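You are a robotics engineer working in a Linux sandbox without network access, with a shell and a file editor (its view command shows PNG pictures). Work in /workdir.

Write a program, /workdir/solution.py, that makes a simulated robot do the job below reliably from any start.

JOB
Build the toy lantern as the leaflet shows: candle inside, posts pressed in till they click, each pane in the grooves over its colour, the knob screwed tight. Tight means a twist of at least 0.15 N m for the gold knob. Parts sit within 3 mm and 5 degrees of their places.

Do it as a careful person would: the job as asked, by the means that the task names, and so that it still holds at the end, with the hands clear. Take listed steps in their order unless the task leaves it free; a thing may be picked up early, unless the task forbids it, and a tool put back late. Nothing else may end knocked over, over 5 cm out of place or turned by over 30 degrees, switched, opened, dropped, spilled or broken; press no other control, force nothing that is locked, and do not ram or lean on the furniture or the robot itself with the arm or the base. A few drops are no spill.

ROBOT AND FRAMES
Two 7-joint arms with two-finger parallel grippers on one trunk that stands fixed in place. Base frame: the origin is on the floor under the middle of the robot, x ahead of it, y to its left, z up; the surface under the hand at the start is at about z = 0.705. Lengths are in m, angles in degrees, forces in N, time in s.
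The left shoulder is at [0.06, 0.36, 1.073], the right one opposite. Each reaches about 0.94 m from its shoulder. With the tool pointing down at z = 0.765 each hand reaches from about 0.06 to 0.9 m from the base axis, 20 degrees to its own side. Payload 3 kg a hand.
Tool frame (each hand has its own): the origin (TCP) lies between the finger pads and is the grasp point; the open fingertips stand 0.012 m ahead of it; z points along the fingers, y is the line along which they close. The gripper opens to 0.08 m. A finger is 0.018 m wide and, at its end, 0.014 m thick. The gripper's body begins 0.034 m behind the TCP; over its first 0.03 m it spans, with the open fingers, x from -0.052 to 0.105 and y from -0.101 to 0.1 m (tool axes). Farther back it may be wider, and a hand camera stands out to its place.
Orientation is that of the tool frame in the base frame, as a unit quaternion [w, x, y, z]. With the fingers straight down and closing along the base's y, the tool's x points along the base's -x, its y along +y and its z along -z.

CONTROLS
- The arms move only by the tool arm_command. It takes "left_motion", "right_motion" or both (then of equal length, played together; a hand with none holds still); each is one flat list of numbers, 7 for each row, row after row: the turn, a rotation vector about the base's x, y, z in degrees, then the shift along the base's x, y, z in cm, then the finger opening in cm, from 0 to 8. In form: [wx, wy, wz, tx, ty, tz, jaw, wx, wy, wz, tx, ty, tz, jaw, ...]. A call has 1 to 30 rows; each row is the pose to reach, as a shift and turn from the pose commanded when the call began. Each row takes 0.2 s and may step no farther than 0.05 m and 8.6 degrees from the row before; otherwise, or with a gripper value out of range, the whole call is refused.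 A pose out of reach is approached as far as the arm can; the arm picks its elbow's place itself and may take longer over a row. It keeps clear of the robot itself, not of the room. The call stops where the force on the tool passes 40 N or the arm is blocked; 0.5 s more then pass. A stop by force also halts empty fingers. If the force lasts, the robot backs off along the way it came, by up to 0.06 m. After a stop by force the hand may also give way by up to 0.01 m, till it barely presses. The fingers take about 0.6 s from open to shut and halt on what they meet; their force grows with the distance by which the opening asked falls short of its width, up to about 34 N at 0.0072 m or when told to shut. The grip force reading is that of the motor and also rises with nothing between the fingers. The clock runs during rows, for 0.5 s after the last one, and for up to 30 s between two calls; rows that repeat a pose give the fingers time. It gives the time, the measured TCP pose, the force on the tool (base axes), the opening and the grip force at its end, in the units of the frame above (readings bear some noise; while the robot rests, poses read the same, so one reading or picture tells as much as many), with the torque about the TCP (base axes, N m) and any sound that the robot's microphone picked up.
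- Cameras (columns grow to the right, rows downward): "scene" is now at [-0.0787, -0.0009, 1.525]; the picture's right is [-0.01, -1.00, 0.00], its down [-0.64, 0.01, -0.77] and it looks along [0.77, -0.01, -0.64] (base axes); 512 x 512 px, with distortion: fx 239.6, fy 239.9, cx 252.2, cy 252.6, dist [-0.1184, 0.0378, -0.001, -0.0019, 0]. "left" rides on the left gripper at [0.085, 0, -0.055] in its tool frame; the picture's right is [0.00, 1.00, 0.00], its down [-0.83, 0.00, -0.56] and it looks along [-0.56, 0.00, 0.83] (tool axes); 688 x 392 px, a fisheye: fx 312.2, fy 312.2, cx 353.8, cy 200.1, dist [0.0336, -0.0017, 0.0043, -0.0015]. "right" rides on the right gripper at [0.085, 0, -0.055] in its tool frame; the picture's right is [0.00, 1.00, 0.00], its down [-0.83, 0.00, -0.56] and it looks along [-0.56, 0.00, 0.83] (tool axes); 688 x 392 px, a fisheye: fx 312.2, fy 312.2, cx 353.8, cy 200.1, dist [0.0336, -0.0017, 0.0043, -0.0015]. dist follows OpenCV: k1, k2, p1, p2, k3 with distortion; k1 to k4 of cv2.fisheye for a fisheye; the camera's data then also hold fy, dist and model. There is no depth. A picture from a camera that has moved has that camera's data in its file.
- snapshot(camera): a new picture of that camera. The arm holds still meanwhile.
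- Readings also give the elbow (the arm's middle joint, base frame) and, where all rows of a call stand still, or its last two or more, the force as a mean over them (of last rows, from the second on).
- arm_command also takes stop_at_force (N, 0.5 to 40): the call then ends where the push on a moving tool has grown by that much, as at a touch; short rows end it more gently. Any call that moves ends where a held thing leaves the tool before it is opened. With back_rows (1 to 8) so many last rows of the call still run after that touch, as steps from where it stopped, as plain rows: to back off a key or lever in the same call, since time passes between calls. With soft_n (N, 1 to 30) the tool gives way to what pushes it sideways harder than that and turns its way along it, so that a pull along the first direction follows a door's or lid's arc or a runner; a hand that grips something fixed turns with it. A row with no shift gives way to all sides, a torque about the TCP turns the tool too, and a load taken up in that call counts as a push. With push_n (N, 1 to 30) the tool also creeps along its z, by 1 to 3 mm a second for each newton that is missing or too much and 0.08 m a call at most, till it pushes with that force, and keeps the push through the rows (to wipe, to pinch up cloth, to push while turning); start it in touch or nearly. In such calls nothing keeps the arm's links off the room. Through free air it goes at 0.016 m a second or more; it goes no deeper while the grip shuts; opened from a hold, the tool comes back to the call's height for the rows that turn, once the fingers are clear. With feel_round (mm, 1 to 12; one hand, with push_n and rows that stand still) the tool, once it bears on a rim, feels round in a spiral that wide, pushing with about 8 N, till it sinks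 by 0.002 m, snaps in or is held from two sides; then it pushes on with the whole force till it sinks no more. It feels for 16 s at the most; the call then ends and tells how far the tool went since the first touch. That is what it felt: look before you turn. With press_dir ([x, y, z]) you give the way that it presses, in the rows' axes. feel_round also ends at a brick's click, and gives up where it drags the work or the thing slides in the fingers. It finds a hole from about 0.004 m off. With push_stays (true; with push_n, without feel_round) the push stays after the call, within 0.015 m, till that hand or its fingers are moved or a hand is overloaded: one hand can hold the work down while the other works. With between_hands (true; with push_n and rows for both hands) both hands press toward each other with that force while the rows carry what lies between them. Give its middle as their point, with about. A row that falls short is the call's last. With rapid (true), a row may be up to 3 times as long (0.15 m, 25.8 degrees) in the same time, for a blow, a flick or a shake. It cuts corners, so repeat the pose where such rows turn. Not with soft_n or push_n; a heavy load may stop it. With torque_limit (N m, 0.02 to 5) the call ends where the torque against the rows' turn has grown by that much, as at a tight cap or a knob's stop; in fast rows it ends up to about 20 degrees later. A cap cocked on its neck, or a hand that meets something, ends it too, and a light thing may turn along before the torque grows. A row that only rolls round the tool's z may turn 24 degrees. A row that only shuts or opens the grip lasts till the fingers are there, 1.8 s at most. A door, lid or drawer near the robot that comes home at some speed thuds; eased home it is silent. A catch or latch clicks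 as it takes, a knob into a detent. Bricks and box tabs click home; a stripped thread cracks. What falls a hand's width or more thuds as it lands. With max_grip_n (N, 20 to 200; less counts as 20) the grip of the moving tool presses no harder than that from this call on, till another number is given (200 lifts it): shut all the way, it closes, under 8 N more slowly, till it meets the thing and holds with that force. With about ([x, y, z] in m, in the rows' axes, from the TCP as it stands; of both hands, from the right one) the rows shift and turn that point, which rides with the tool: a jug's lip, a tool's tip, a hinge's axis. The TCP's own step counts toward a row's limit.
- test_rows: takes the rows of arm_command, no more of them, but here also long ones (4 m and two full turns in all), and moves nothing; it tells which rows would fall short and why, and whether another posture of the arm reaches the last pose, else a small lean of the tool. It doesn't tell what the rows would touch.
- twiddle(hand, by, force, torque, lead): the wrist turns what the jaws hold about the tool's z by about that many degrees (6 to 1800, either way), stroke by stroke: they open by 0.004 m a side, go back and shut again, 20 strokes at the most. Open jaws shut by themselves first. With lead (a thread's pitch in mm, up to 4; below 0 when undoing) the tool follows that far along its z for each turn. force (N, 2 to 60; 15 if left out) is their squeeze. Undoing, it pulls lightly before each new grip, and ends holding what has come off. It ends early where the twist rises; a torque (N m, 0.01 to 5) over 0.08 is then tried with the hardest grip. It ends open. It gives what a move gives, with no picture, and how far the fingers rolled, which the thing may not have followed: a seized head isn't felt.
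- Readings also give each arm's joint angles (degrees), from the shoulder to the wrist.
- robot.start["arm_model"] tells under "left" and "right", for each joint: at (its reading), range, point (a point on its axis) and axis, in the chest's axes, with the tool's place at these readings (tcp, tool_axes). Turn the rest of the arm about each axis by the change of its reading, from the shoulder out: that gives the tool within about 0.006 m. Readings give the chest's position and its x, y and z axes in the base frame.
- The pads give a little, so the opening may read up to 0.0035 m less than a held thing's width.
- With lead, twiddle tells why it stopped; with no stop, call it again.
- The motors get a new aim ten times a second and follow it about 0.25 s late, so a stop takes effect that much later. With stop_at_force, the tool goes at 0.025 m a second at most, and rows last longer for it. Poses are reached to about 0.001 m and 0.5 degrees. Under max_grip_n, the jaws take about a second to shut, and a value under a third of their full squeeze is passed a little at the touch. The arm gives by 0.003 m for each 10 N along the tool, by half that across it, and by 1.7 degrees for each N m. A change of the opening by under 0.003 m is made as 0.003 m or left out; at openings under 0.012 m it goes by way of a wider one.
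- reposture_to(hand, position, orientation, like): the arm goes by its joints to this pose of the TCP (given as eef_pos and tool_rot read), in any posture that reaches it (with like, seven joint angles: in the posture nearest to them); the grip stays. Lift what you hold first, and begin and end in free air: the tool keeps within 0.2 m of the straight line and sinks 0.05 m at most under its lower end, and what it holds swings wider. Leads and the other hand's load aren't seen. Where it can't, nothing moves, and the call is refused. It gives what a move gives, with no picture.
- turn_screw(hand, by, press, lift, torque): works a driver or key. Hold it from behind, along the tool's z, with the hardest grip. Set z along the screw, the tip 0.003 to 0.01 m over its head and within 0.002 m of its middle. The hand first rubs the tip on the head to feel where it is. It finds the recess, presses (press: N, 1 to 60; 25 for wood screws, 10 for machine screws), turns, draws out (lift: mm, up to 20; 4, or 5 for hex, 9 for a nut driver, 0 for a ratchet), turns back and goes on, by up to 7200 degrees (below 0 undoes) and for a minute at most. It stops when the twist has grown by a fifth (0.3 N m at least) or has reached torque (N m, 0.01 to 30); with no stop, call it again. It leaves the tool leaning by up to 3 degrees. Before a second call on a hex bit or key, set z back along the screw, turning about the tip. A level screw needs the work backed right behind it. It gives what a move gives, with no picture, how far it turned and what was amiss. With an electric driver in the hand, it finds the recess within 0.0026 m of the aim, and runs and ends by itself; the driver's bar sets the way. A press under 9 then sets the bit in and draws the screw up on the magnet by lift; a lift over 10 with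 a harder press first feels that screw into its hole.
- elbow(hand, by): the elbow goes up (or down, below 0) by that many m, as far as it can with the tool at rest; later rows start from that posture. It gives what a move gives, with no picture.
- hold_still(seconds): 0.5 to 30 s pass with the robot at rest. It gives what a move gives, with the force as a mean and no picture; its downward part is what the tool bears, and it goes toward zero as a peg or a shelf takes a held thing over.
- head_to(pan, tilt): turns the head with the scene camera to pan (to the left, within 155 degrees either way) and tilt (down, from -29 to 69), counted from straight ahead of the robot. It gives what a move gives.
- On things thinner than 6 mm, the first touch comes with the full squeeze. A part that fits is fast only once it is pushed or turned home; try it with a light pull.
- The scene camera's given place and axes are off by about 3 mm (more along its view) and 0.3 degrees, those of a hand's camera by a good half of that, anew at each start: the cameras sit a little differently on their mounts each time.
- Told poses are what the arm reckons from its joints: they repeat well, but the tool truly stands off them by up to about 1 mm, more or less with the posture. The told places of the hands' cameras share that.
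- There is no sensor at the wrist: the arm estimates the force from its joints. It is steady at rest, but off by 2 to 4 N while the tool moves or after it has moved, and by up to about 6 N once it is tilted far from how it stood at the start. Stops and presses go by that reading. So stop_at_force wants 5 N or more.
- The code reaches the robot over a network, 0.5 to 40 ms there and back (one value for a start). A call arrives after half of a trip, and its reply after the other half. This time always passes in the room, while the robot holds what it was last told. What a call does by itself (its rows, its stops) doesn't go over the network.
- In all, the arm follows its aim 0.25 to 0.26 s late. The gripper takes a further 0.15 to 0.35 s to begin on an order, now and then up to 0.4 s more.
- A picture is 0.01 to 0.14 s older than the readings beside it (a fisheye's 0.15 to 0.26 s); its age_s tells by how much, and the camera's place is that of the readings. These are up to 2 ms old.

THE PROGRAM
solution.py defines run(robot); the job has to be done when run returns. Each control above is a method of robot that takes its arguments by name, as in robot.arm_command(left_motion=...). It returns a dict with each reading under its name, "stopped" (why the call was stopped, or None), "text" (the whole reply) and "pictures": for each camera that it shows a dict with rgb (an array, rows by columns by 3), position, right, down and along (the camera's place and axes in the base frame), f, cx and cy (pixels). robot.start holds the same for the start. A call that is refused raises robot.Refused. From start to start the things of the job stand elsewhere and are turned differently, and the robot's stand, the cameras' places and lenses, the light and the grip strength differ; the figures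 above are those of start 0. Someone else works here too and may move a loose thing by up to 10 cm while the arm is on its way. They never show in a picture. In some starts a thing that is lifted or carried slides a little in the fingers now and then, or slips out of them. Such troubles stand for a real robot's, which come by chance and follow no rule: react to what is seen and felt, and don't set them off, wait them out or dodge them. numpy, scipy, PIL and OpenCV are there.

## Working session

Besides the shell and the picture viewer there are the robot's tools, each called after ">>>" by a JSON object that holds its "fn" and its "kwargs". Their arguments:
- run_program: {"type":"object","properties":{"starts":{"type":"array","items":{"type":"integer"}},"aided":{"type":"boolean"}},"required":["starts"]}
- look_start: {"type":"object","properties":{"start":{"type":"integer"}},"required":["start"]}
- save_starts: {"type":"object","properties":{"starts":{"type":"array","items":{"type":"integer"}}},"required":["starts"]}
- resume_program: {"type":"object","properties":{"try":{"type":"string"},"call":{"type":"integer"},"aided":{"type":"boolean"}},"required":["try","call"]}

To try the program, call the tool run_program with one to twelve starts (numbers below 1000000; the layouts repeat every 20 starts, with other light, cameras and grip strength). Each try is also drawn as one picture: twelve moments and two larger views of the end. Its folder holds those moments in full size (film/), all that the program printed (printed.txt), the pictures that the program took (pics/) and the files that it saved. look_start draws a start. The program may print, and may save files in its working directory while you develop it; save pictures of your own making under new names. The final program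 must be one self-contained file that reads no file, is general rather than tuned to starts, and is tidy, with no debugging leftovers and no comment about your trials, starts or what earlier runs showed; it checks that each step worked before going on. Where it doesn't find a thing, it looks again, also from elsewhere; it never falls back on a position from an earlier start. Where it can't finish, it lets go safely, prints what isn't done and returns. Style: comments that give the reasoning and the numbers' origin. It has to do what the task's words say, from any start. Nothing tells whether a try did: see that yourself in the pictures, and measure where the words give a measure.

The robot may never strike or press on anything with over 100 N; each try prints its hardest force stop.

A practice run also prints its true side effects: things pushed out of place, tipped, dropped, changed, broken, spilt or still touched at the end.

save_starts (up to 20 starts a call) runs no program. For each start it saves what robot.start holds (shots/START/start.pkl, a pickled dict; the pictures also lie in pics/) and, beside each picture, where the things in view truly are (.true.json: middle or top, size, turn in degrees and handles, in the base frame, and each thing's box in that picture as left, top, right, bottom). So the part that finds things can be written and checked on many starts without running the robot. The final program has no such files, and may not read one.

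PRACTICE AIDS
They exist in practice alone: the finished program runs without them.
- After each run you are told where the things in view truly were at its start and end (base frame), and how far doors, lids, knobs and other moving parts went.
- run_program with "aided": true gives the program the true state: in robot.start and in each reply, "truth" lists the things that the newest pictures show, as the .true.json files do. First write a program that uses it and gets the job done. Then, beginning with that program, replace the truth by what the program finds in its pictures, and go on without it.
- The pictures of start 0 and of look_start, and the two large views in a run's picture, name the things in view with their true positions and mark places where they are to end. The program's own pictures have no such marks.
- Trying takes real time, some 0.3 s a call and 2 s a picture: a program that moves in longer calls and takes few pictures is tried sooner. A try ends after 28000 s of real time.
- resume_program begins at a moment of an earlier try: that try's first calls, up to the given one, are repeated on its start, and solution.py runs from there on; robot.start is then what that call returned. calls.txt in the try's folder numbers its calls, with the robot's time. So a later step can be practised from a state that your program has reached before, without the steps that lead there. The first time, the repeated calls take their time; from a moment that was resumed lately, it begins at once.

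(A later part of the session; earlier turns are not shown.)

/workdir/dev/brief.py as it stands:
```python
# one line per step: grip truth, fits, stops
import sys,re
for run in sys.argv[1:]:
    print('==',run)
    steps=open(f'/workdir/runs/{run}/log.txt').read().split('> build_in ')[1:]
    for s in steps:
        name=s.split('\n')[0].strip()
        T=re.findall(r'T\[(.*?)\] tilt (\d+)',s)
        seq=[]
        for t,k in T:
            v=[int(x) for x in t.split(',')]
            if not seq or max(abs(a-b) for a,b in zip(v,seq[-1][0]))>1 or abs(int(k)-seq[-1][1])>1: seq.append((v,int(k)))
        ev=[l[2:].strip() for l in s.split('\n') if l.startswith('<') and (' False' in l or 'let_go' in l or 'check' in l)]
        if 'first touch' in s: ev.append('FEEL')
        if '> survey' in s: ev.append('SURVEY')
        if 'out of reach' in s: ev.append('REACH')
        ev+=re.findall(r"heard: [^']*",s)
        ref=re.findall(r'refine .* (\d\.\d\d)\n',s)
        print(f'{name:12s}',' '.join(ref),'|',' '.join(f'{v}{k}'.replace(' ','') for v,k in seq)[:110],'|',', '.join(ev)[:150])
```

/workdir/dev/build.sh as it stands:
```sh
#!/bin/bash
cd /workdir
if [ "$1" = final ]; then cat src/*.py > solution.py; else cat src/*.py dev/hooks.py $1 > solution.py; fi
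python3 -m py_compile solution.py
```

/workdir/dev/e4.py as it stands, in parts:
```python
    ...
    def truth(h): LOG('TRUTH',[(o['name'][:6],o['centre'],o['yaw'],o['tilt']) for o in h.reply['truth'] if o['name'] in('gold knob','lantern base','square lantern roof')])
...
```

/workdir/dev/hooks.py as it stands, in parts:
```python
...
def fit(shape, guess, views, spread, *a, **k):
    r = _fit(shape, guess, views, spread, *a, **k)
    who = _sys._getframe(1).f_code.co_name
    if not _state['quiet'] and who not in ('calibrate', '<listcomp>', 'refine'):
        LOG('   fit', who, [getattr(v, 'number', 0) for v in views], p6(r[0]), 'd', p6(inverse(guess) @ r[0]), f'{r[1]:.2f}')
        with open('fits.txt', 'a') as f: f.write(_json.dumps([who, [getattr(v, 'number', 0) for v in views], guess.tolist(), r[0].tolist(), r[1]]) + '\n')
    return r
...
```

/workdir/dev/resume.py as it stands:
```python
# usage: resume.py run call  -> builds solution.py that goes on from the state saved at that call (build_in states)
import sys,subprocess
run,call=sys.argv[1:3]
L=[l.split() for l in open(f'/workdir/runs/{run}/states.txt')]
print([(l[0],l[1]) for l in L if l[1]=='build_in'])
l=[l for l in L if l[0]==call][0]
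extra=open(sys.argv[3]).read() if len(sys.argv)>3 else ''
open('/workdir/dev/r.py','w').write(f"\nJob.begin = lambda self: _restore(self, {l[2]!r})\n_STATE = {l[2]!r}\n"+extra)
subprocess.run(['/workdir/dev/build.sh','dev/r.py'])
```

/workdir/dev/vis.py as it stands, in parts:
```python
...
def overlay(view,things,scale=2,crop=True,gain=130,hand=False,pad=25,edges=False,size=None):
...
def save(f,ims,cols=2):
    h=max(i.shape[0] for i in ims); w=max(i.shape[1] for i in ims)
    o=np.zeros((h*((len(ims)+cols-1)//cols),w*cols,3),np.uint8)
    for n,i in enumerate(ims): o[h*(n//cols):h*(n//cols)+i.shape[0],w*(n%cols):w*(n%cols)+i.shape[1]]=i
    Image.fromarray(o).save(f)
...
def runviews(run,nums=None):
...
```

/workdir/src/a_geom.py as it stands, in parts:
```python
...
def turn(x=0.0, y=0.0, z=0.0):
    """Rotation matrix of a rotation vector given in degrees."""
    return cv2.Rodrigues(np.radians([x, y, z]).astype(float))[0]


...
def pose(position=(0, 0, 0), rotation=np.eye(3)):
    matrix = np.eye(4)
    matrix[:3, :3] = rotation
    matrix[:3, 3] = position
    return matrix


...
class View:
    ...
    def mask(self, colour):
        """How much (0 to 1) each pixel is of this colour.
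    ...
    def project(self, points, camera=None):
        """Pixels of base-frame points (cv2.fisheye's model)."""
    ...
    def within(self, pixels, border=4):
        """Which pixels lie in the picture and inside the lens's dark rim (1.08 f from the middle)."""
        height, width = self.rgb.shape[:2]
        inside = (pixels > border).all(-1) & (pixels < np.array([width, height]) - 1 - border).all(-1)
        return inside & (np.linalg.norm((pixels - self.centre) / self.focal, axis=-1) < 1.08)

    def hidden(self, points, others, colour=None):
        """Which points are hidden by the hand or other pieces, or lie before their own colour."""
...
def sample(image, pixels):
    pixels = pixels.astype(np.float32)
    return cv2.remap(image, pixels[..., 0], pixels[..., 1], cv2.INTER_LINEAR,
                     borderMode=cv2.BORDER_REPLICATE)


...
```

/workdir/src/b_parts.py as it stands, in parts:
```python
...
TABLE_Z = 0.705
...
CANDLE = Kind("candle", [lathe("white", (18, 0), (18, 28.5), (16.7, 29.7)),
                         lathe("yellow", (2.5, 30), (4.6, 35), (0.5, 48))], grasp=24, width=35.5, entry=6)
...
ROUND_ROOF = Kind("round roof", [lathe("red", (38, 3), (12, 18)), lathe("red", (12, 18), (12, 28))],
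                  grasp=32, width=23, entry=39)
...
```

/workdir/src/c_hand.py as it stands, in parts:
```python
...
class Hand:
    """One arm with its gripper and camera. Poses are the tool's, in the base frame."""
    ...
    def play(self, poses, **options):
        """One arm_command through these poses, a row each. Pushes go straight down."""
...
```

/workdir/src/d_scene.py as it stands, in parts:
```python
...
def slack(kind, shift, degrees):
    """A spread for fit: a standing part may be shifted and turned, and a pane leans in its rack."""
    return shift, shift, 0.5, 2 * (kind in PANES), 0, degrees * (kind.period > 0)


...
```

```bash
cd /workdir && for s in 47 48 49; do echo == $s; awk '/build_in knob/{f=1} f' runs/020_start$s/log.txt | grep -A5 "^> enter" | grep "^    c"| cut -c1-200;  awk '/^> screw/{f=1} f' runs/020_start$s/log.txt | python3 -c "
import sys,re
tot=0;last=None;out=[]
for l in sys.stdin:
    m=re.match(r'\s+c(\d+) t\d+ \w \[(.*?)\] F (.*?) Tz (\S+) w (\S+)',l)
    if not m:
        if 'let_go' in l or 'see_l' in l: print(l.strip())
        continue
    p=[float(x) for x in m[2].split()]; F=float(m[3].split()[2]); w=float(m[5])
    if last is not None and w<30 and F>3:
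        d=(last-p[5])%360
        if d>300:d-=360
        tot+=d; out.append(f'{tot:.0f}:{m[4]}')
    last=p[5]
print(' '.join(out))
"; done
```

```text
== 47
    c323 t480 l [522.5 -76.7 941.5 0.4 0.3 38.6] F 0.6 0.0 0.6 Tz 0.1 w 27.0   T[-1, 0, 4] tilt 0
    c324 t481 l [522.7 -76.3 941.5 -0.1 0.4 38.1] F 0.0 0.0 1.2 Tz 0.09 w 27.0   T[0, 0, 3] tilt 0
    c325 t483 l [522.6 -76.2 936.8 -0.1 0.3 37.9] F -0.4 1.0 1.8 Tz 0.09 w 27.0 row 5 (left hand): TOUCH  T[0, 0, 3] tilt 0
> let_go left
fit see_lantern [95] [524.7 -75.8 728.7 0.1 -0.0 50.0] d [0.7 -1.5 -0.3 0.0 -0.1 -3.4] 0.74
fit let_go [95] [524.9 -76.0 916.1 0.1 -0.0 50.1] d [0.1 -0.2 1.4 0.0 0.0 0.0] 0.73
< let_go 1.4
98:0.25 258:0.24 388:0.21 548:0.11 677:0.19 838:0.11 967:0.14 1128:0.09 1257:0.14 1418:0.1 1547:0.31 1707:0.13 1784:0.17 1799:0.18 1801:0.1 1803:0.14 1805:0.13 1820:-0.02 1835:0.19 1850:0.13 1865:0.15 1880:0.23 1895:0.07 1910:0.2 1925:0.02 1940:0.13 1955:0.01 1970:0.03 1985:0.11 2000:0.27 2002:0.3 2004:0.29 2006:0.26 2020:0.3 2023:0.21 2025:0.28 2040:0.3 2042:0.47 2043:0.44 2046:0.22 2048:0.3 2050:0.32 2052:0.35 2066:0.79 2068:0.8 2070:0.83 2072:0.84 2074:0.7 2076:0.75 2078:0.6 2080:0.58 2078:-0.21
== 48
    c282 t424 l [602.3 -45.6 941.0 0.1 0.4 29.5] F -0.3 1.9 1.2 Tz -0.07 w 27.0   T[0, 0, 2] tilt 0
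    c283 t425 l [603.0 -45.4 936.9 0.2 0.4 29.5] F -0.1 1.1 -0.4 Tz 0.14 w 27.0 row 5 (left hand): TOUCH  T[1, 0, 2] tilt 0
    c284 t442 l [603.6 -46.0 935.2 -0.1 0.1 29.5] F -4.5 3.9 9.4 Tz 0.04 w 27.0  ['the left tool went since the first touch: [0.001, -0.0003, -0.0007]'] T[1, -1, 1] tilt 0
> let_go left
fit see_lantern [75] [604.0 -46.3 728.9 0.0 0.0 28.9] d [0.8 -2.4 -0.1 0.0 0.0 -0.7] 0.67
fit let_go [75] [604.3 -46.3 916.8 0.0 0.1 28.9] d [0.1 0.0 1.9 -0.0 0.0 -0.0] 0.90
< let_go 1.9
89:-0.06 249:-0.05 379:-0.07 540:0.06 669:0.0 829:-0.06 959:-0.06 1119:-0.09 1249:0.05 1409:0.03 1538:0.04 1698:0.0 1784:-0.02 1799:-0.11 1814:-0.11 1829:-0.05 1844:0.03 1846:-0.01 1861:0.02 1876:-0.04 1891:-0.08 1906:-0.04 1921:0.01 1936:-0.03 1951:0.04 1966:-0.04 1981:0.03 1996:-0.13 2010:0.13 2012:0.26 2015:0.29 2017:0.28 2018:0.33 2020:0.3 2023:0.26 2024:0.39 2022:-0.14
== 49
    c305 t454 l [488.7 20.6 942.5 0.3 0.1 37.1] F -1.0 -0.2 0.7 Tz 0.12 w 27.3   T[0, 1, 4] tilt 1
    c306 t456 l [488.6 19.6 942.4 -0.2 -0.4 36.6] F -1.3 -1.2 -0.4 Tz -0.03 w 27.3   T[0, 1, 3] tilt 0
    c307 t457 l [488.4 19.5 940.6 -0.2 -0.4 36.6] F -2.1 -1.0 0.3 Tz -0.01 w 27.3 row 3 (left hand): TOUCH  T[1, 0, 3] tilt 0
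    c308 t474 l [489.5 21.8 936.5 -0.2 -0.2 38.2] F 1.7 0.5 7.6 Tz 0.07 w 26.9  ['the left tool went since the first touch: [0.0008, 0.0025, -0.0041]'] T[0, 0, 2] tilt 0
> let_go left
fit see_lantern [85] [489.5 19.6 729.4 -0.0 0.0 -111.9] d [0.5 1.0 0.4 -0.0 -0.0 1.2] 0.80
fit let_go [85] [489.3 20.2 916.6 -0.1 -0.0 -111.9] d [-0.4 -0.4 1.3 0.0 -0.0 -0.0] 0.70
< let_go 1.3
98:0.16 258:0.07 388:0.0 548:0.02 678:0.18 838:0.15 968:-0.11 1128:0.18 1258:0.05 1418:-0.06 1547:0.01 1707:-0.05 1784:0.05 1799:-0.07 1814:0.14 1815:0.03 1830:0.07 1846:-0.06 1860:0.02 1876:0.01 1891:0.08 1905:0.1 1920:0.23 1922:0.14 1925:0.21 1927:-0.02 1942:0.08 1956:0.05 1971:0.05 1986:0.03 2001:0.14 2016:0.22 2018:0.17 2020:0.21 2022:0.51 2024:0.54 2026:0.45 2028:0.47 2030:0.39 2027:-0.1
```

```bash
cd /workdir && cat > dev/knobtruth.py <<'E'
import sys,json,re
run=sys.argv[1]; n=int(sys.argv[2])
T={}
for l in open(f'/workdir/runs/{run}/truth.txt'):
    c,t=json.loads(l); T[c]={o[0]:o for o in t}
for l in open(f'/workdir/runs/{run}/log.txt').readlines()[-n:]:
    m=re.match(r'\s+c(\d+) t\d+ \w \[(.*?)\] F (.*?) Tz (\S+) w (\S+)(.*?)(T\[|$)',l)
    if m:
        t=T.get(int(m[1]),{})
        g=lambda k: t[k][2] if k in t else None
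        k,r=g('gold knob'),g('square lantern roof')
        print(m[1],m[2].split()[2],m[2].split()[5],'Fz',m[3].split()[2],'Tz',m[4],'w',m[5],'knob',k,'roof',r,'rel',(k-r)%360 if None not in (k,r) else '',m[6].strip())
E
python3 dev/knobtruth.py 020_start47 42
```

```text
391 929.1 -20.4 Fz 16.8 Tz 0.07 w 26.9 knob 137.0 roof -37.0 rel 174.0 
392 929.0 -35.6 Fz 15.1 Tz 0.2 w 26.9 knob 122.0 roof -37.0 rel 159.0 
393 928.9 -50.6 Fz 14.0 Tz 0.02 w 26.9 knob 107.0 roof -37.0 rel 144.0 
394 928.7 -65.4 Fz 16.3 Tz 0.13 w 26.9 knob 92.0 roof -37.0 rel 129.0 
395 928.6 -80.2 Fz 15.5 Tz 0.01 w 26.9 knob 78.0 roof -37.0 rel 115.0 
396 928.4 -95.4 Fz 14.4 Tz 0.03 w 26.9 knob 63.0 roof -37.0 rel 100.0 
397 928.3 -110.4 Fz 13.4 Tz 0.11 w 26.9 knob 48.0 roof -37.0 rel 85.0 
398 928.2 -125.4 Fz 14.3 Tz 0.27 w 26.9 knob 33.0 roof -37.0 rel 70.0 
399 928.1 -127.1 Fz 13.9 Tz 0.3 w 26.9 knob 32.0 roof -37.0 rel 69.0 
400 927.9 -128.9 Fz 16.5 Tz 0.29 w 26.8 knob 32.0 roof -37.0 rel 69.0 
401 927.5 -131.3 Fz 15.7 Tz 0.26 w 26.6 knob 32.0 roof -37.0 rel 69.0 
402 926.4 -145.8 Fz 12.8 Tz 0.3 w 26.9 knob 23.0 roof -38.0 rel 61.0 
403 926.1 -148.0 Fz 15.9 Tz 0.21 w 26.9 knob 23.0 roof -38.0 rel 61.0 
404 925.9 -150.0 Fz 15.0 Tz 0.28 w 27.0 knob 22.0 roof -38.0 rel 60.0 
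405 924.9 -164.8 Fz 16.9 Tz 0.3 w 27.6 knob 20.0 roof -38.0 rel 58.0 
406 924.9 -166.9 Fz 14.1 Tz 0.47 w 27.6 knob 18.0 roof -38.0 rel 56.0 
407 925.0 -168.7 Fz 14.1 Tz 0.44 w 27.5 knob 17.0 roof -38.0 rel 55.0 
408 925.3 -170.9 Fz 15.7 Tz 0.22 w 27.4 knob 17.0 roof -38.0 rel 55.0 
409 925.4 -173.0 Fz 14.0 Tz 0.3 w 27.1 knob 17.0 roof -39.0 rel 56.0 
410 925.2 -175.1 Fz 13.2 Tz 0.32 w 27.0 knob 17.0 roof -39.0 rel 56.0 
411 925.1 -177.0 Fz 14.4 Tz 0.35 w 26.9 knob 16.0 roof -39.0 rel 55.0 
412 924.7 168.6 Fz 14.7 Tz 0.79 w 27.1 knob 6.0 roof -41.0 rel 47.0 
413 924.8 166.9 Fz 13.5 Tz 0.8 w 27.1 knob 4.0 roof -41.0 rel 45.0 
414 924.8 164.7 Fz 14.3 Tz 0.83 w 27.2 knob 3.0 roof -42.0 rel 45.0 
415 924.9 162.8 Fz 13.8 Tz 0.84 w 27.2 knob 3.0 roof -42.0 rel 45.0 
416 925.0 160.8 Fz 15.4 Tz 0.7 w 27.4 knob 2.0 roof -42.0 rel 44.0 
417 925.2 158.7 Fz 15.5 Tz 0.75 w 27.4 knob 2.0 roof -42.0 rel 44.0 
418 925.3 156.5 Fz 15.9 Tz 0.6 w 27.4 knob 2.0 roof -42.0 rel 44.0 
419 925.4 154.5 Fz 15.9 Tz 0.58 w 27.2 knob 2.0 roof -42.0 rel 44.0 
420 925.2 157.0 Fz 8.9 Tz -0.21 w 27.1 knob 4.0 roof -40.0 rel 44.0 
421 925.1 156.9 Fz -0.5 Tz 0.03 w 32.2 knob 4.0 roof -40.0 rel 44.0 
422 925.1 156.9 Fz -0.3 Tz 0.02 w 45.1 knob 4.0 roof -40.0 rel 44.0 
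424 951.8 157.4 Fz 0.1 Tz 0.15 w 45.1 knob 4.0 roof -40.0 rel 44.0 
425 994.8 -101.0 Fz -0.6 Tz 0.09 w 45.1 knob 4.0 roof -40.0 rel 44.0 
426 1020.5 -0.3 Fz 1.7 Tz 0.13 w 45.1 knob 4.0 roof -40.0 rel 44.0 
427 1019.5 0.1 Fz -0.4 Tz -0.27 w 41.3 knob 4.0 roof -40.0 rel 44.0 
```

```bash
cd /workdir
cat > dev/e7.py <<'E'
def run(robot):
    L=Hand(robot,'left'); L.jaw=0
    for k in range(16):
        L.play([pose(L.now[:3,3],turn(z=-6*j)@L.now[:3,:3]) for j in (.5,1,1)],push_n=28)
E
dev/build.sh dev/e7.py
```

```text
(no output)
```

>>> {"fn": "resume_program", "kwargs": {"try": "020_start47", "call": 415, "aided": true}}

```text
start 47: the program ran to its end; ended at 623 s after 16 calls; force stops 0; side effects: lantern knob is still touched; picture: runs/021_start47/film.png
truly, at the start (base frame, m): lantern base middle [0.524, -0.076, 0.72], turned -127.0 degrees; toy candle middle [0.438, 0.221, 0.734], turned 108.0 degrees; red picture pane middle [0.582, -0.31, 0.759], turned -90.0 degrees; yellow picture pane middle [0.522, -0.31, 0.759], turned -90.0 degrees; yellow picture pane middle [0.402, -0.31, 0.759], turned -90.0 degrees; red picture pane middle [0.462, -0.31, 0.759], turned -90.0 degrees; square lantern roof middle [0.434, -0.452, 0.758], turned -90.0 degrees; green lantern bead middle [0.389, 0.152, 0.718], turned 95.0 degrees; round lantern roof middle [0.355, -0.2, 0.719], turned -165.0 degrees; lantern post middle [0.555, 0.28, 0.774], turned -90.0 degrees; lantern post middle [0.555, 0.22, 0.774], turned -90.0 degrees; lantern post middle [0.555, 0.16, 0.774], turned -90.0 degrees; lantern post middle [0.555, 0.1, 0.774], turned -90.0 degrees; gold knob middle [0.371, -0.012, 0.716], turned -50.0 degrees; lantern leaflet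 middle [0.787, 0.079, 0.838], turned -79.0 degrees; tray of lantern panes middle [0.49, -0.39, 0.716], turned -90.0 degrees
truly, at the end (base frame, m): lantern base middle [0.527, -0.08, 0.72], turned -136.0 degrees; toy candle middle [0.527, -0.08, 0.753], turned 107.0 degrees; red picture pane middle [0.497, -0.05, 0.778], turned -136.0 degrees; yellow picture pane middle [0.497, -0.11, 0.778], turned 134.0 degrees; red picture pane middle [0.556, -0.111, 0.778], turned -135.0 degrees; square lantern roof middle [0.526, -0.08, 0.878], turned -47.0 degrees; green lantern bead middle [0.526, -0.08, 0.879], turned 63.0 degrees; round lantern roof middle [0.526, -0.081, 0.901], turned 161.0 degrees; lantern post middle [0.467, -0.08, 0.777], turned -136.0 degrees; lantern post middle [0.527, -0.021, 0.777], turned -46.0 degrees; lantern post middle [0.586, -0.081, 0.778], turned -46.0 degrees; lantern post middle [0.526, -0.14, 0.777], turned -46.0 degrees; gold knob middle [0.525, -0.08, 0.927], turned -15.0 degrees; tray of lantern panes middle [0.491, -0.39, 0.716], turned -90.0 degrees; blue stacking ring middle [0.685, -0.27, 0.714], turned -90.0 degrees; lantern leaflet middle [0.787, 0.079, 0.838], turned -79.0 degrees
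truly, parts that move: shape sorter lid turns from 0 (shut) to 115 (open) degrees: -0 at the start, -0 to -0 on the way, -0 at the end; left birch drawer slides from 0 (shut) to 304 (open) mm: 0 at the start, 0 to 0 on the way, 0 at the end; top grey drawer slides from 0 (shut) to 296 (open) mm: 0 at the start, 0 to 0 on the way, 0 at the end; middle birch drawer slides from 0 (shut) to 304 (open) mm: 0 at the start, 0 to 0 on the way, 0 at the end
```

```bash
cd /workdir && python3 dev/knobtruth.py 021_start47 18
cat > dev/t10.py <<'E'
exec(open('/workdir/dev/vis.py').read())
ims=[]
for run,n,kind,pl in (('020_start44',15,CANDLE,pose([.5824,.346,.710])),):
    v=runviews('/workdir/runs/'+run,[n])[n]
    ims.append(overlay(v,[(kind.shape,pl)],crop=False,scale=1))
    ims.append((np.dstack([v.mask('white'),v.mask('yellow'),v.mask('wood')*.3])*255).astype(np.uint8)[::-1,::-1])
    print(fit(kind.shape,pl,[v],slack(kind,8,12))[1])
save('/tmp/o.png',ims,2)
E
python3 dev/t10.py; grep -B3 -A1 "round roof.* 0.34" runs/020_start4[79]/log.txt | cut -c1-220;  grep -B3 -A12 "post.* 0.34" runs/020_start46/log.txt | cut -c1-220
```

```text
0 925.0 156.8 Fz 27.0 Tz 0.66 w 27.5 knob 2.0 roof -42.0 rel 44.0 
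1 925.1 150.8 Fz 27.6 Tz 0.81 w 27.4 knob 2.0 roof -42.0 rel 44.0 
2 925.0 144.6 Fz 27.5 Tz 0.54 w 27.4 knob 2.0 roof -42.0 rel 44.0 
3 924.4 138.3 Fz 28.1 Tz 0.48 w 27.4 knob 1.0 roof -43.0 rel 44.0 
4 924.4 132.7 Fz 27.4 Tz 0.64 w 27.4 knob 0.0 roof -43.0 rel 43.0 
5 924.6 127.1 Fz 28.7 Tz 0.75 w 27.4 knob -4.0 roof -43.0 rel 39.0 
6 924.7 121.4 Fz 27.7 Tz 1.0 w 27.4 knob -8.0 roof -43.0 rel 35.0 
7 924.8 114.7 Fz 26.0 Tz 0.43 w 27.4 knob -14.0 roof -45.0 rel 31.0 
8 924.8 114.5 Fz 25.4 Tz 0.26 w 27.4 knob -14.0 roof -45.0 rel 31.0 ['left hand out of reach, approached as far as the arm can: row 1 (row 1: joint 3, 7 at its end (1 is at the shoulder); short by 0.0 m and 3.0 degrees)']
9 924.7 114.0 Fz 25.6 Tz 0.25 w 27.4 knob -15.0 roof -46.0 rel 31.0 ['left hand out of reach, approached as far as the arm can: row 1 (row 1: joint 3, 7 at its end (1 is at the shoulder); short by 0.0 m and 3.0 degrees)']
10 925.0 113.7 Fz 25.0 Tz 0.15 w 27.4 knob -15.0 roof -46.0 rel 31.0 ['left hand out of reach, approached as far as the arm can: row 1 (row 1: joint 3, 7 at its end (1 is at the shoulder); short by 0.0 m and 3.0 degrees)']
11 925.2 113.6 Fz 23.9 Tz 0.28 w 27.4 knob -15.0 roof -46.0 rel 31.0 ['left hand out of reach, approached as far as the arm can: row 1 (row 1: joint 3, 7 at its end (1 is at the shoulder); short by 0.0 m and 3.0 degrees)']
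12 925.2 113.4 Fz 23.5 Tz 0.26 w 27.4 knob -15.0 roof -46.0 rel 31.0 ['left hand out of reach, approached as far as the arm can: row 1 (row 1: joint 3, 7 at its end (1 is at the shoulder); short by 0.0 m and 3.0 degrees)']
13 925.1 113.4 Fz 23.7 Tz 0.26 w 27.4 knob -15.0 roof -46.0 rel 31.0 ['left hand out of reach, approached as far as the arm can: row 1 (row 1: joint 3, 7 at its end (1 is at the shoulder); short by 0.0 m and 3.0 degrees)']
14 925.1 113.4 Fz 23.6 Tz 0.26 w 27.4 knob -15.0 roof -46.0 rel 31.0 ['left hand out of reach, approached as far as the arm can: row 1 (row 1: joint 3, 7 at its end (1 is at the shoulder); short by 0.0 m and 3.0 degrees)']
15 925.1 113.4 Fz 23.8 Tz 0.26 w 27.4 knob -15.0 roof -47.0 rel 32.0 ['left hand out of reach, approached as far as the arm can: row 1 (row 1: joint 3, 7 at its end (1 is at the shoulder); short by 0.0 m and 3.0 degrees)']
0.2727272727272727
runs/020_start47/log.txt-    c270 t404 r [354.1 -200.7 956.3 0.0 -0.1 29.9] F -0.6 -1.6 -0.7 Tz -0.12 w 41.0   
runs/020_start47/log.txt-   refine round roof [76] [354.2 -200.6 704.8 0.0 0.0 0.0] d [-0.2 0.5 -0.4 0.0 0.0 0.0] 0.99
runs/020_start47/log.txt-    c272 t406 r [355.3 -200.5 757.1 -0.3 -0.2 29.9] F -1.1 0.0 -2.2 Tz -0.11 w 41.0   
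runs/020_start47/log.txt:   refine round roof [76, 77] [354.2 -200.5 704.8 0.0 0.0 0.0] d [0.0 0.0 -0.0 0.0 0.0 0.0] 0.34
runs/020_start47/log.txt-< pick False 
--
runs/020_start49/log.txt-    c252 t379 r [552.6 -388.5 956.1 -0.2 -0.1 30.1] F -1.0 0.7 0.7 Tz 0.1 w 40.9   
runs/020_start49/log.txt-   refine round roof [66] [553.6 -389.1 710.0 0.0 0.0 0.0] d [0.8 -0.7 0.3 0.0 0.0 0.0] 0.96
runs/020_start49/log.txt-    c254 t381 r [552.9 -389.1 761.9 0.3 0.2 30.0] F -1.3 -0.4 -0.8 Tz -0.09 w 40.9   
runs/020_start49/log.txt:   refine round roof [66, 67] [553.6 -389.1 710.0 0.0 0.0 0.0] d [0.0 0.0 -0.0 0.0 0.0 0.0] 0.34
runs/020_start49/log.txt-< pick False 
> choose_grasp post
> pick left post 
    c84 t129 l [656.9 359.0 867.3 -0.3 0.0 -94.3] F 1.1 -0.5 -1.5 Tz -0.15 w 36.0   
   refine post [28] [663.3 374.1 725.9 0.0 0.0 -40.1] d [5.8 15.4 0.1 0.0 0.0 -35.6] 0.34
< pick False 
> survey 
    c86 t133 l [459.7 420.1 1020.5 0.0 15.2 0.0] F -0.4 -1.2 -1.2 Tz -0.06 w 36.0   
    c87 t136 r [458.9 -121.4 1020.1 -0.1 14.9 -0.0] F -0.9 0.0 -1.4 Tz 0.07 w 80.0   
    c89 t138 r [661.3 -120.0 1020.0 -0.1 14.9 -0.0] F -0.9 -0.4 -0.5 Tz 0.01 w 80.0   
    c91 t141 r [660.4 -420.2 1019.7 0.1 15.1 0.1] F 0.0 0.3 0.0 Tz 0.05 w 80.0   
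    c93 t143 r [460.8 -420.6 1020.2 0.1 15.1 0.1] F 0.3 -0.1 -1.8 Tz -0.02 w 80.0   
    c95 t145 l [460.1 119.5 1019.9 0.0 15.1 0.0] F -0.1 0.0 -1.0 Tz 0.07 w 79.6   
    c97 t147 l [659.6 120.2 1020.0 0.1 14.9 -0.1] F -0.5 0.5 -1.7 Tz -0.06 w 79.6   
    c99 t150 l [658.9 420.1 1020.6 0.0 14.9 -0.1] F -0.5 -1.8 -1.4 Tz -0.02 w 79.6   
    c101 t152 l [460.0 418.9 1020.1 -0.0 14.9 0.4] F -0.2 0.0 -1.1 Tz 0.12 w 79.6   
> find_lantern 
```

View /tmp/o.png

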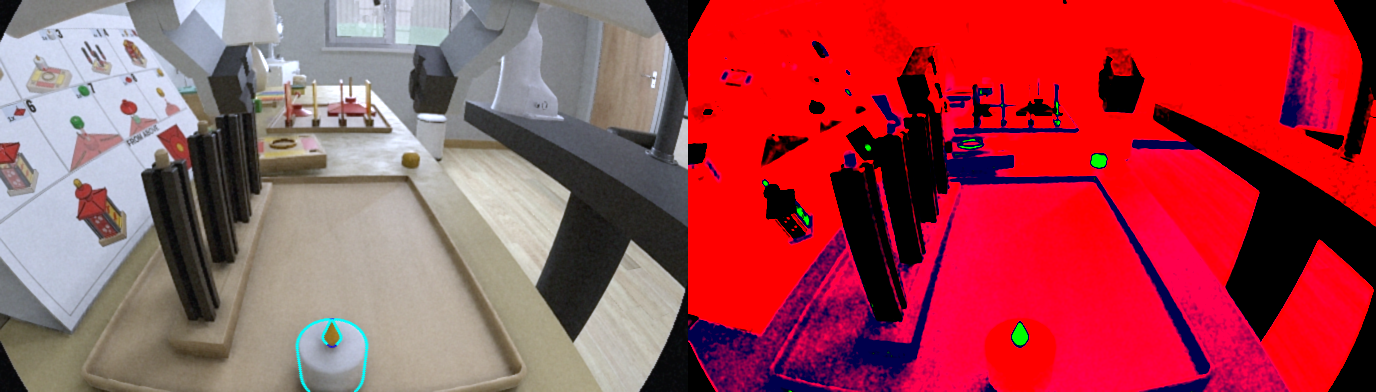

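```bash
cd /workdir && cat > dev/moves.py <<'E'
# when did things move (truth)?  moves.py run [name-substring]
import sys,json,numpy as np
run=sys.argv[1]; key=sys.argv[2]
last={}
for l in open(f'/workdir/runs/{run}/truth.txt'):
    c,t=json.loads(l)
    for o in t:
        if key in o[0] and o[1]:
            p=last.get(o[0])
            if p is None or np.abs(np.array(p[1])-o[1]).max()>.0025 or abs(p[2]-o[2])>2.5: print(c,o); last[o[0]]=o
E
python3 dev/moves.py 020_start46 tray; grep -A22 "build_in post" runs/020_start46/log.txt | sed -n '25,47p' | cut -c1-200
cat > dev/t10.py <<'E'
exec(open('/workdir/dev/vis.py').read())
ims=[]
for run,n,kind,pl in (('020_start47',77,ROUND_ROOF,pose([.3542,-.2005,.7048])),('020_start49',67,ROUND_ROOF,pose([.5536,-.3891,.710]))):
    v=runviews('/workdir/runs/'+run,[n])[n]
    ims.append(overlay(v,[(kind.shape,pl)],crop=False,scale=1))
    ims.append((np.dstack([v.mask('red'),v.mask('yellow'),v.mask('wood')*.3])*255).astype(np.uint8)[::-1,::-1])
    print(fit(kind.shape,pl,[v],slack(kind,8,12))[1])
save('/tmp/o.png',ims,2)
E
python3 dev/t10.py
```

```text
-1 ['tray of lantern panes', [0.59, -0.24, 0.716], -90.0, 0]
-1 ['tray of lantern posts', [0.595, 0.333, 0.715], -92.0, 0]
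72 ['tray of lantern posts', [0.602, 0.343, 0.715], -101.0, 0]
> build_in post 
> fetch post
> choose_grasp post
> pick left post 
    c67 t104 l [654.9 298.9 867.6 -0.2 0.1 56.9] F -0.5 -1.4 -0.7 Tz 0.02 w 36.0   
   refine post [24] [653.5 299.1 725.9 0.0 0.0 69.9] d [-0.6 0.8 -0.1 0.0 0.0 12.8] 0.67
    c69 t106 l [653.0 299.3 852.4 0.1 0.1 70.0] F 0.2 -0.4 -0.5 Tz -0.1 w 36.0   
    c70 t108 l [653.5 299.4 814.3 0.1 -0.2 70.0] F -0.2 -0.5 -0.8 Tz -0.13 w 36.0   
    c71 t109 l [653.3 299.2 814.2 0.0 -0.3 70.3] F -0.5 -1.7 -0.9 Tz 0.07 w 19.6   
    c72 t110 l [653.8 299.6 837.5 0.1 -0.2 70.0] F 0.2 0.1 -1.2 Tz -0.09 w 18.0   T[-3, 0, 41] tilt 0
< pick True 
> aim left 
    c73 t114 l [692.8 37.1 956.7 -0.2 0.0 -23.1] F 0.4 -0.2 -0.8 Tz -0.03 w 18.0   T[-3, 0, 41] tilt 0
   fit see_grip [25] [693.6 37.0 868.0 0.2 0.3 -23.0] d [0.7 -0.2 -0.0 0.1 0.3 0.1] 0.70
   fit see_grip [25] [695.9 35.6 868.3 -0.2 0.3 -23.1] d [3.4 -0.5 0.3 -0.3 0.1 -0.0] 0.94
   fit see_lantern [25] [637.8 15.5 729.2 -0.0 0.0 66.6] d [-0.6 0.1 0.2 -0.0 0.0 0.0] 0.93
    c75 t116 l [689.7 38.7 839.7 -0.1 -0.3 -23.7] F -0.6 -0.4 -0.6 Tz -0.21 w 18.0   T[-3, 0, 41] tilt 0
   fit see_grip [26] [693.3 37.2 751.3 -0.1 -0.1 -23.6] d [-0.0 0.0 0.0 0.0 -0.0 -0.0] 0.94
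   fit see_grip [26] [693.4 37.2 751.2 -0.2 -0.3 -23.6] d [0.1 0.0 -0.1 -0.0 -0.2 0.0] 0.95
   fit see_lantern [26] [637.6 15.8 729.5 0.0 -0.0 66.5] d [0.2 0.4 0.5 -0.0 -0.0 -0.1] 0.91
> enter left 
    c77 t118 l [689.3 39.1 832.0 -0.1 -0.3 -23.7] F 0.3 0.3 -0.4 Tz -0.16 w 18.0   T[-3, 0, 40] tilt 0
    c78 t120 l [689.7 39.0 818.6 -0.1 -0.3 -23.7] F -0.6 -1.1 -0.4 Tz 0.09 w 18.0 row 9 (left hand): TOUCH  T[-3, 0, 41] tilt 0
0.0
0.0
```

View /tmp/o.png

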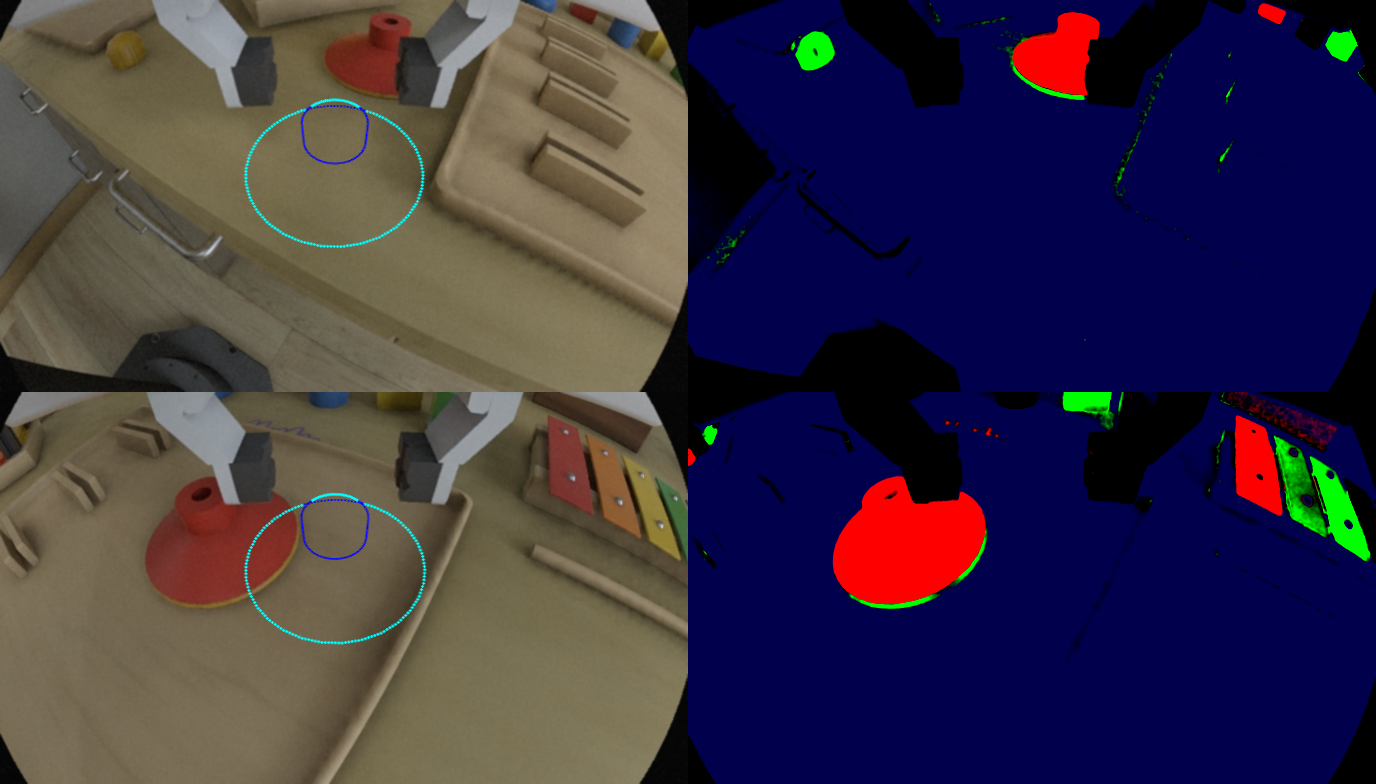

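```bash
cd /workdir && grep -A26 -m1 "build_in yellow" runs/020_start47/log.txt | cut -c1-220; echo; grep -B12 -A3 "T\[0, 0, 5[23]\]" runs/020_start46/log.txt | head -20 | cut -c1-200; grep -B6 -A6 "out of reach" runs/020_start63/log.txt | cut -c1-260
cat > dev/t11.py <<'E'
exec(open('/workdir/dev/vis.py').read())
def rays(v):
    h,w=v.rgb.shape[:2]; p=np.dstack(np.meshgrid(np.arange(0,w,6),np.arange(0,h,6)))
    return p
for run in sorted(glob.glob('/workdir/runs/020*')+glob.glob('/workdir/runs/018*')):
    V=runviews(run); out=[]
    for n,v in V.items():
        g=np.dstack(np.meshgrid(np.linspace(-.25,.25,41),np.linspace(-.25,.25,41),[0.])).reshape(-1,3)+[*v.eye[:2],TABLE_Z]
        g=g[(g[:,0]>.3)&(g[:,0]<.8)]
        px=v.project(g); ok=v.within(px)&~v.hidden(g,())
        c=np.log(sample(v.rgb,px[ok][None])[0]); rg,gb=c[:,0]-c[:,1],c[:,1]-c[:,2]
        k=(np.hypot(rg-.15,gb-.3)<.4)&(c.max(1)>-1.1)
        out.append((np.median(rg[k]),np.median(gb[k]),np.median(c.max(1)[k]),k.sum(),np.percentile((rg+gb)[k],10)-np.median((rg+gb)[k])))
    o=np.array(out)
    print(run[-11:],'rg',np.percentile(o[:,0],[0,10,50,90,100]).round(2),'gb',np.percentile(o[:,1],[0,10,50,90,100]).round(2),'L',np.percentile(o[:,2],[0,50,100]).round(2),'n',o[:,3].min(),np.percentile(o[:,4],[0,50]).round(2))
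E
python3 dev/t11.py
```

```text
> build_in yellow pane 
> fetch yellow pane
> choose_grasp yellow pane
> pick right yellow pane 
    c161 t241 r [521.8 -311.7 867.5 0.2 -0.1 89.9] F -3.1 0.8 -1.3 Tz -0.08 w 22.0   
   refine yellow pane [46] [519.2 -311.1 709.9 -0.0 2.0 89.9] d [0.0 1.0 -0.5 0.6 -0.0 -0.2] 0.97
    c163 t242 r [522.8 -309.9 832.2 -0.3 0.0 89.8] F -1.4 0.2 -0.9 Tz -0.12 w 22.0   
   refine yellow pane [46, 47] [519.3 -310.8 709.7 -0.0 2.0 89.9] d [0.3 -0.2 -0.2 -0.1 0.0 -0.0] 0.97
    c165 t243 r [522.6 -310.8 827.1 0.2 -0.1 89.8] F -1.6 1.0 -0.9 Tz -0.03 w 22.0   
    c166 t245 r [522.4 -311.0 797.4 -0.3 0.0 89.8] F -0.6 -0.1 -0.2 Tz 0.04 w 22.0   
    c167 t246 r [522.0 -311.0 797.4 -0.3 0.2 89.8] F -1.4 0.1 0.2 Tz 0.01 w 4.0   
    c168 t247 r [523.5 -311.4 821.2 -0.3 0.0 89.9] F -2.0 -0.3 0.8 Tz -0.27 w 0.0 row 4 (right hand): the held thing left the tool  
> fetch yellow pane
> choose_grasp yellow pane
> pick right yellow pane 
    c169 t250 r [401.9 -309.6 867.4 -0.3 0.0 89.9] F -2.3 -1.5 -0.6 Tz -0.17 w 22.0   
   refine yellow pane [48] [399.7 -310.4 709.8 -0.0 2.1 89.8] d [-0.8 0.4 -0.2 0.7 -0.0 -0.4] 0.93
    c171 t251 r [403.9 -310.1 831.9 0.2 -0.1 89.9] F -1.9 -0.2 0.4 Tz -0.17 w 22.0   
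   refine yellow pane [48, 49] [399.8 -310.6 709.7 -0.0 2.1 89.7] d [-0.2 -0.1 -0.2 -0.0 0.0 -0.0] 0.97
    c173 t252 r [403.6 -310.1 827.0 0.2 -0.1 89.9] F -1.2 -0.6 0.0 Tz -0.09 w 22.0   
    c174 t254 r [402.7 -310.3 797.4 -0.4 0.1 89.4] F -0.7 -0.5 0.1 Tz -0.15 w 22.0   
    c175 t255 r [402.4 -310.2 797.4 -0.4 0.2 89.5] F -1.5 -0.7 0.7 Tz -0.09 w 4.0   
    c176 t256 r [402.8 -310.6 820.9 -0.4 0.1 89.4] F -2.2 -0.9 -0.9 Tz -0.16 w 4.0   T[-1, 0, 39] tilt 0
< pick True 
> aim right 
    c177 t259 r [476.3 -176.3 943.4 0.3 0.3 26.6] F -2.8 -0.4 -1.4 Tz -0.22 w 4.0   T[0, 1, 38] tilt 1
    c178 t262 r [548.0 -43.1 942.6 0.1 0.3 -36.6] F -1.7 -0.8 0.1 Tz -0.08 w 4.0   T[0, 1, 39] tilt 0

    c101 t152 l [460.0 418.9 1020.1 -0.0 14.9 0.4] F -0.2 0.0 -1.1 Tz 0.12 w 79.6   
> find_lantern 
< find_lantern True [636.2 15.6 730.5 0.0 0.0 66.7]
> find_parts 
< find_parts  post[667.2 359.4 725.9 0.0 0.0 -14.1] post[686.3 417.4 726.0 0.0 0.0 -6.3] red pane[558.4 -159.3 709.7 0.0 2.2 89.9] yellow pane[499.7 -159.6 709.7 -0.0 1.3 90.0] red pane[681.0 -159.5 7
> choose_grasp post
> pick left post 
    c103 t164 l [667.2 359.6 868.5 0.1 0.1 -104.1] F -0.4 0.6 -1.0 Tz -0.02 w 36.3   
   refine post [37] [666.7 360.9 726.0 0.0 0.0 -11.3] d [-0.9 1.3 0.0 0.0 0.0 2.8] 0.79
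    c105 t166 l [666.0 360.3 852.5 0.1 -0.3 -101.4] F -1.0 1.0 -0.1 Tz -0.02 w 36.3   
    c106 t168 l [666.7 360.7 813.0 0.2 0.3 -100.9] F -0.3 -0.7 -0.4 Tz -0.12 w 36.3   
    c107 t169 l [666.6 360.6 813.2 0.2 0.1 -100.9] F -0.7 -1.0 0.0 Tz -0.06 w 18.1   
    c108 t170 l [666.8 360.7 837.7 0.2 0.1 -101.0] F -0.6 0.1 -2.2 Tz -0.07 w 17.5   T[0, 0, 53] tilt 0
< pick True 
> aim left 
    c109 t174 l [613.9 70.8 955.0 -0.2 -0.2 -23.3] F 0.0 -0.9 -1.4 Tz -0.12 w 17.5   T[0, 0, 52] tilt 0
   fit see_grip [38] [614.9 70.5 867.9 -0.2 -0.3 -23.2] d [0.1 -0.3 0.0 -0.2 0.0 0.1] 0.88
   fit see_grip [38] [615.0 70.4 855.3 -0.3 -0.3 -23.3] d [0.2 -0.4 -12.6 -0.2 0.0 -0.0] 0.95
   fit see_lantern [38] [638.6 15.3 728.6 0.0 0.0 66.8] d [0.7 -2.3 -0.4 0.0 0.0 0.1] 0.91
    c111 t176 l [616.4 70.2 838.0 0.3 0.4 -23.3] F -0.4 0.1 -0.3 Tz -0.24 w 17.5   T[0, 0, 52] tilt 0
> fetch bead
> choose_grasp bead
> pick left bead 
    c224 t344 r [460.6 -419.4 1019.3 -0.2 14.9 -0.1] F 1.3 -1.6 0.5 Tz 0.05 w 25.8   
    c225 t347 l [318.2 538.2 958.5 10.8 10.7 -44.9] F -0.9 -1.1 -1.1 Tz -0.04 w 44.8   
   refine bead [61] [317.6 537.8 705.0 0.0 0.0 0.0] d [-1.4 0.3 -0.0 0.0 0.0 0.0] 1.00
    c227 t348 l [318.5 537.4 851.9 10.6 10.5 -45.1] F -1.3 -0.6 -0.5 Tz -0.06 w 44.8  ["left hand out of reach, approached as far as the arm can: row 4 (row 4: the arm would meet the robot's body; short by 0.036 m and 0.0 degrees)"] 
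   refine bead [61, 62] [317.8 537.6 705.0 0.0 0.0 0.0] d [0.2 -0.2 0.0 0.0 0.0 0.0] 0.96
    c229 t351 l [317.7 537.8 739.3 10.6 10.5 -45.1] F -0.9 -0.7 -0.6 Tz 0.17 w 44.8   
    c230 t352 l [317.9 536.8 720.7 10.6 10.5 -45.1] F -0.3 -0.5 -0.8 Tz 0.13 w 44.8   
    c231 t354 l [317.8 536.8 720.7 10.6 10.5 -45.1] F -0.4 -0.5 -0.8 Tz 0.14 w 26.6   
    c232 t355 l [317.7 537.1 744.2 10.8 11.0 -45.0] F -0.5 -0.6 -1.0 Tz 0.08 w 26.6   T[-2, 0, 7] tilt 1
< pick True 
--
    c264 t401 r [503.6 65.2 948.6 0.1 -0.5 -25.4] F -0.6 -1.9 0.5 Tz -0.01 w 41.0   
> build_in knob 
> fetch knob
> choose_grasp knob
> pick right knob 
    c265 t403 l [459.7 545.9 1020.6 0.0 15.1 -0.1] F -0.1 -1.5 0.3 Tz 0.1 w 44.5   
    c266 t406 r [323.6 198.9 955.2 -0.2 -0.2 -4.4] F -1.6 -0.9 -0.7 Tz -0.04 w 45.2  ['right hand out of reach, approached as far as the arm can: row 7 (row 7: the arm would meet the other arm; short by 0.008 m and 1.0 degrees)'] 
   refine knob [71] [286.3 226.8 705.0 0.0 0.0 0.0] d [0.0 0.3 -0.2 0.0 0.0 0.0] 0.94
    c268 t408 r [287.3 227.4 752.7 0.3 0.2 0.0] F -0.2 -0.8 1.2 Tz -0.1 w 45.2   
   refine knob [71, 72] [286.4 226.0 705.7 0.0 0.0 0.0] d [0.2 -0.8 0.7 0.0 0.0 0.0] 0.88
    c270 t409 r [286.7 226.4 746.4 -0.2 0.1 -0.0] F -1.1 -0.4 0.9 Tz -0.02 w 45.2   
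    c271 t411 r [286.9 225.9 719.6 0.1 -0.2 -0.0] F 0.6 -1.5 0.8 Tz 0.09 w 45.2   
    c272 t413 r [286.9 225.9 719.5 0.1 -0.2 -0.0] F 0.5 -1.5 1.0 Tz 0.09 w 27.0   
    c273 t414 r [286.5 225.9 743.3 0.1 -0.2 -0.0] F 0.7 -0.9 -0.6 Tz -0.07 w 27.0   T[1, 0, 3] tilt 0
< pick True 
> aim right 
    c274 t416 r [286.4 225.3 940.1 0.1 -0.2 -0.0] F -0.4 -0.6 0.8 Tz -0.06 w 27.0  ['right hand out of reach, approached as far as the arm can: row 6 (row 6: the arm would meet the other arm; short by 0.018 m and 0.0 degrees)'] T[0, 0, 3] tilt 0
   fit see_grip [73] [285.9 224.8 926.4 -0.0 0.1 -0.0] d [0.6 -0.1 0.6 0.0 0.1 0.0] 0.88
   fit see_grip [73] [286.8 224.8 925.8 -0.0 -1.0 -0.0] d [1.5 -0.1 -0.0 0.0 -1.0 -0.0] 0.82
   fit see_lantern [73] [503.3 64.9 728.6 0.0 0.0 5.3] d [-0.1 -0.5 -0.4 0.0 0.0 0.3] 0.94
    c276 t420 r [413.7 132.1 945.4 0.4 0.3 108.0] F 0.6 -1.3 0.9 Tz 0.06 w 27.0   T[0, 0, 2] tilt 0
    c277 t423 r [503.8 65.4 947.8 0.2 0.1 -174.5] F -0.6 -1.7 0.5 Tz 0.1 w 27.0   T[0, 0, 3] tilt 0
   fit see_grip [74] [503.1 65.0 934.6 0.2 -0.1 -174.5] d [0.0 0.1 0.0 -0.0 -0.0 0.0] 0.76
018_start40 rg [0.07 0.09 0.13 0.15 0.17] gb [0.25 0.31 0.37 0.41 0.43] L [-0.58 -0.16  0.21] n 297.0 [-0.3  -0.09]
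018_start43 rg [0.07 0.09 0.12 0.14 0.16] gb [0.22 0.32 0.38 0.4  0.43] L [-0.64 -0.23  0.29] n 357.0 [-0.49 -0.08]
020_start44 rg [0.07 0.09 0.11 0.13 0.14] gb [0.14 0.32 0.35 0.4  0.4 ] L [-0.38 -0.19  0.35] n 433.0 [-0.28 -0.12]
020_start45 rg [0.07 0.08 0.12 0.15 0.17] gb [0.24 0.31 0.36 0.41 0.44] L [-0.64 -0.17  0.21] n 206.0 [-0.46 -0.14]
020_start46 rg [0.04 0.07 0.1  0.12 0.14] gb [0.24 0.3  0.36 0.41 0.45] L [-0.41 -0.08  0.13] n 372.0 [-0.32 -0.11]
020_start47 rg [0.08 0.09 0.13 0.15 0.17] gb [0.26 0.32 0.39 0.45 0.48] L [-0.66 -0.18  0.27] n 231.0 [-0.53 -0.1 ]
020_start48 rg [0.06 0.08 0.12 0.14 0.15] gb [0.25 0.3  0.35 0.4  0.42] L [-0.65 -0.08  0.38] n 296.0 [-0.49 -0.2 ]
020_start49 rg [0.07 0.1  0.12 0.15 0.17] gb [0.23 0.3  0.35 0.42 0.45] L [-0.62 -0.15  0.23] n 177.0 [-0.48 -0.08]
020_start56 rg [0.07 0.1  0.13 0.15 0.17] gb [0.22 0.31 0.39 0.43 0.45] L [-0.62 -0.22  0.3 ] n 229.0 [-0.5  -0.09]
020_start63 rg [0.07 0.1  0.12 0.16 0.17] gb [0.24 0.33 0.39 0.42 0.44] L [-0.68 -0.24  0.19] n 228.0 [-0.49 -0.09]
```

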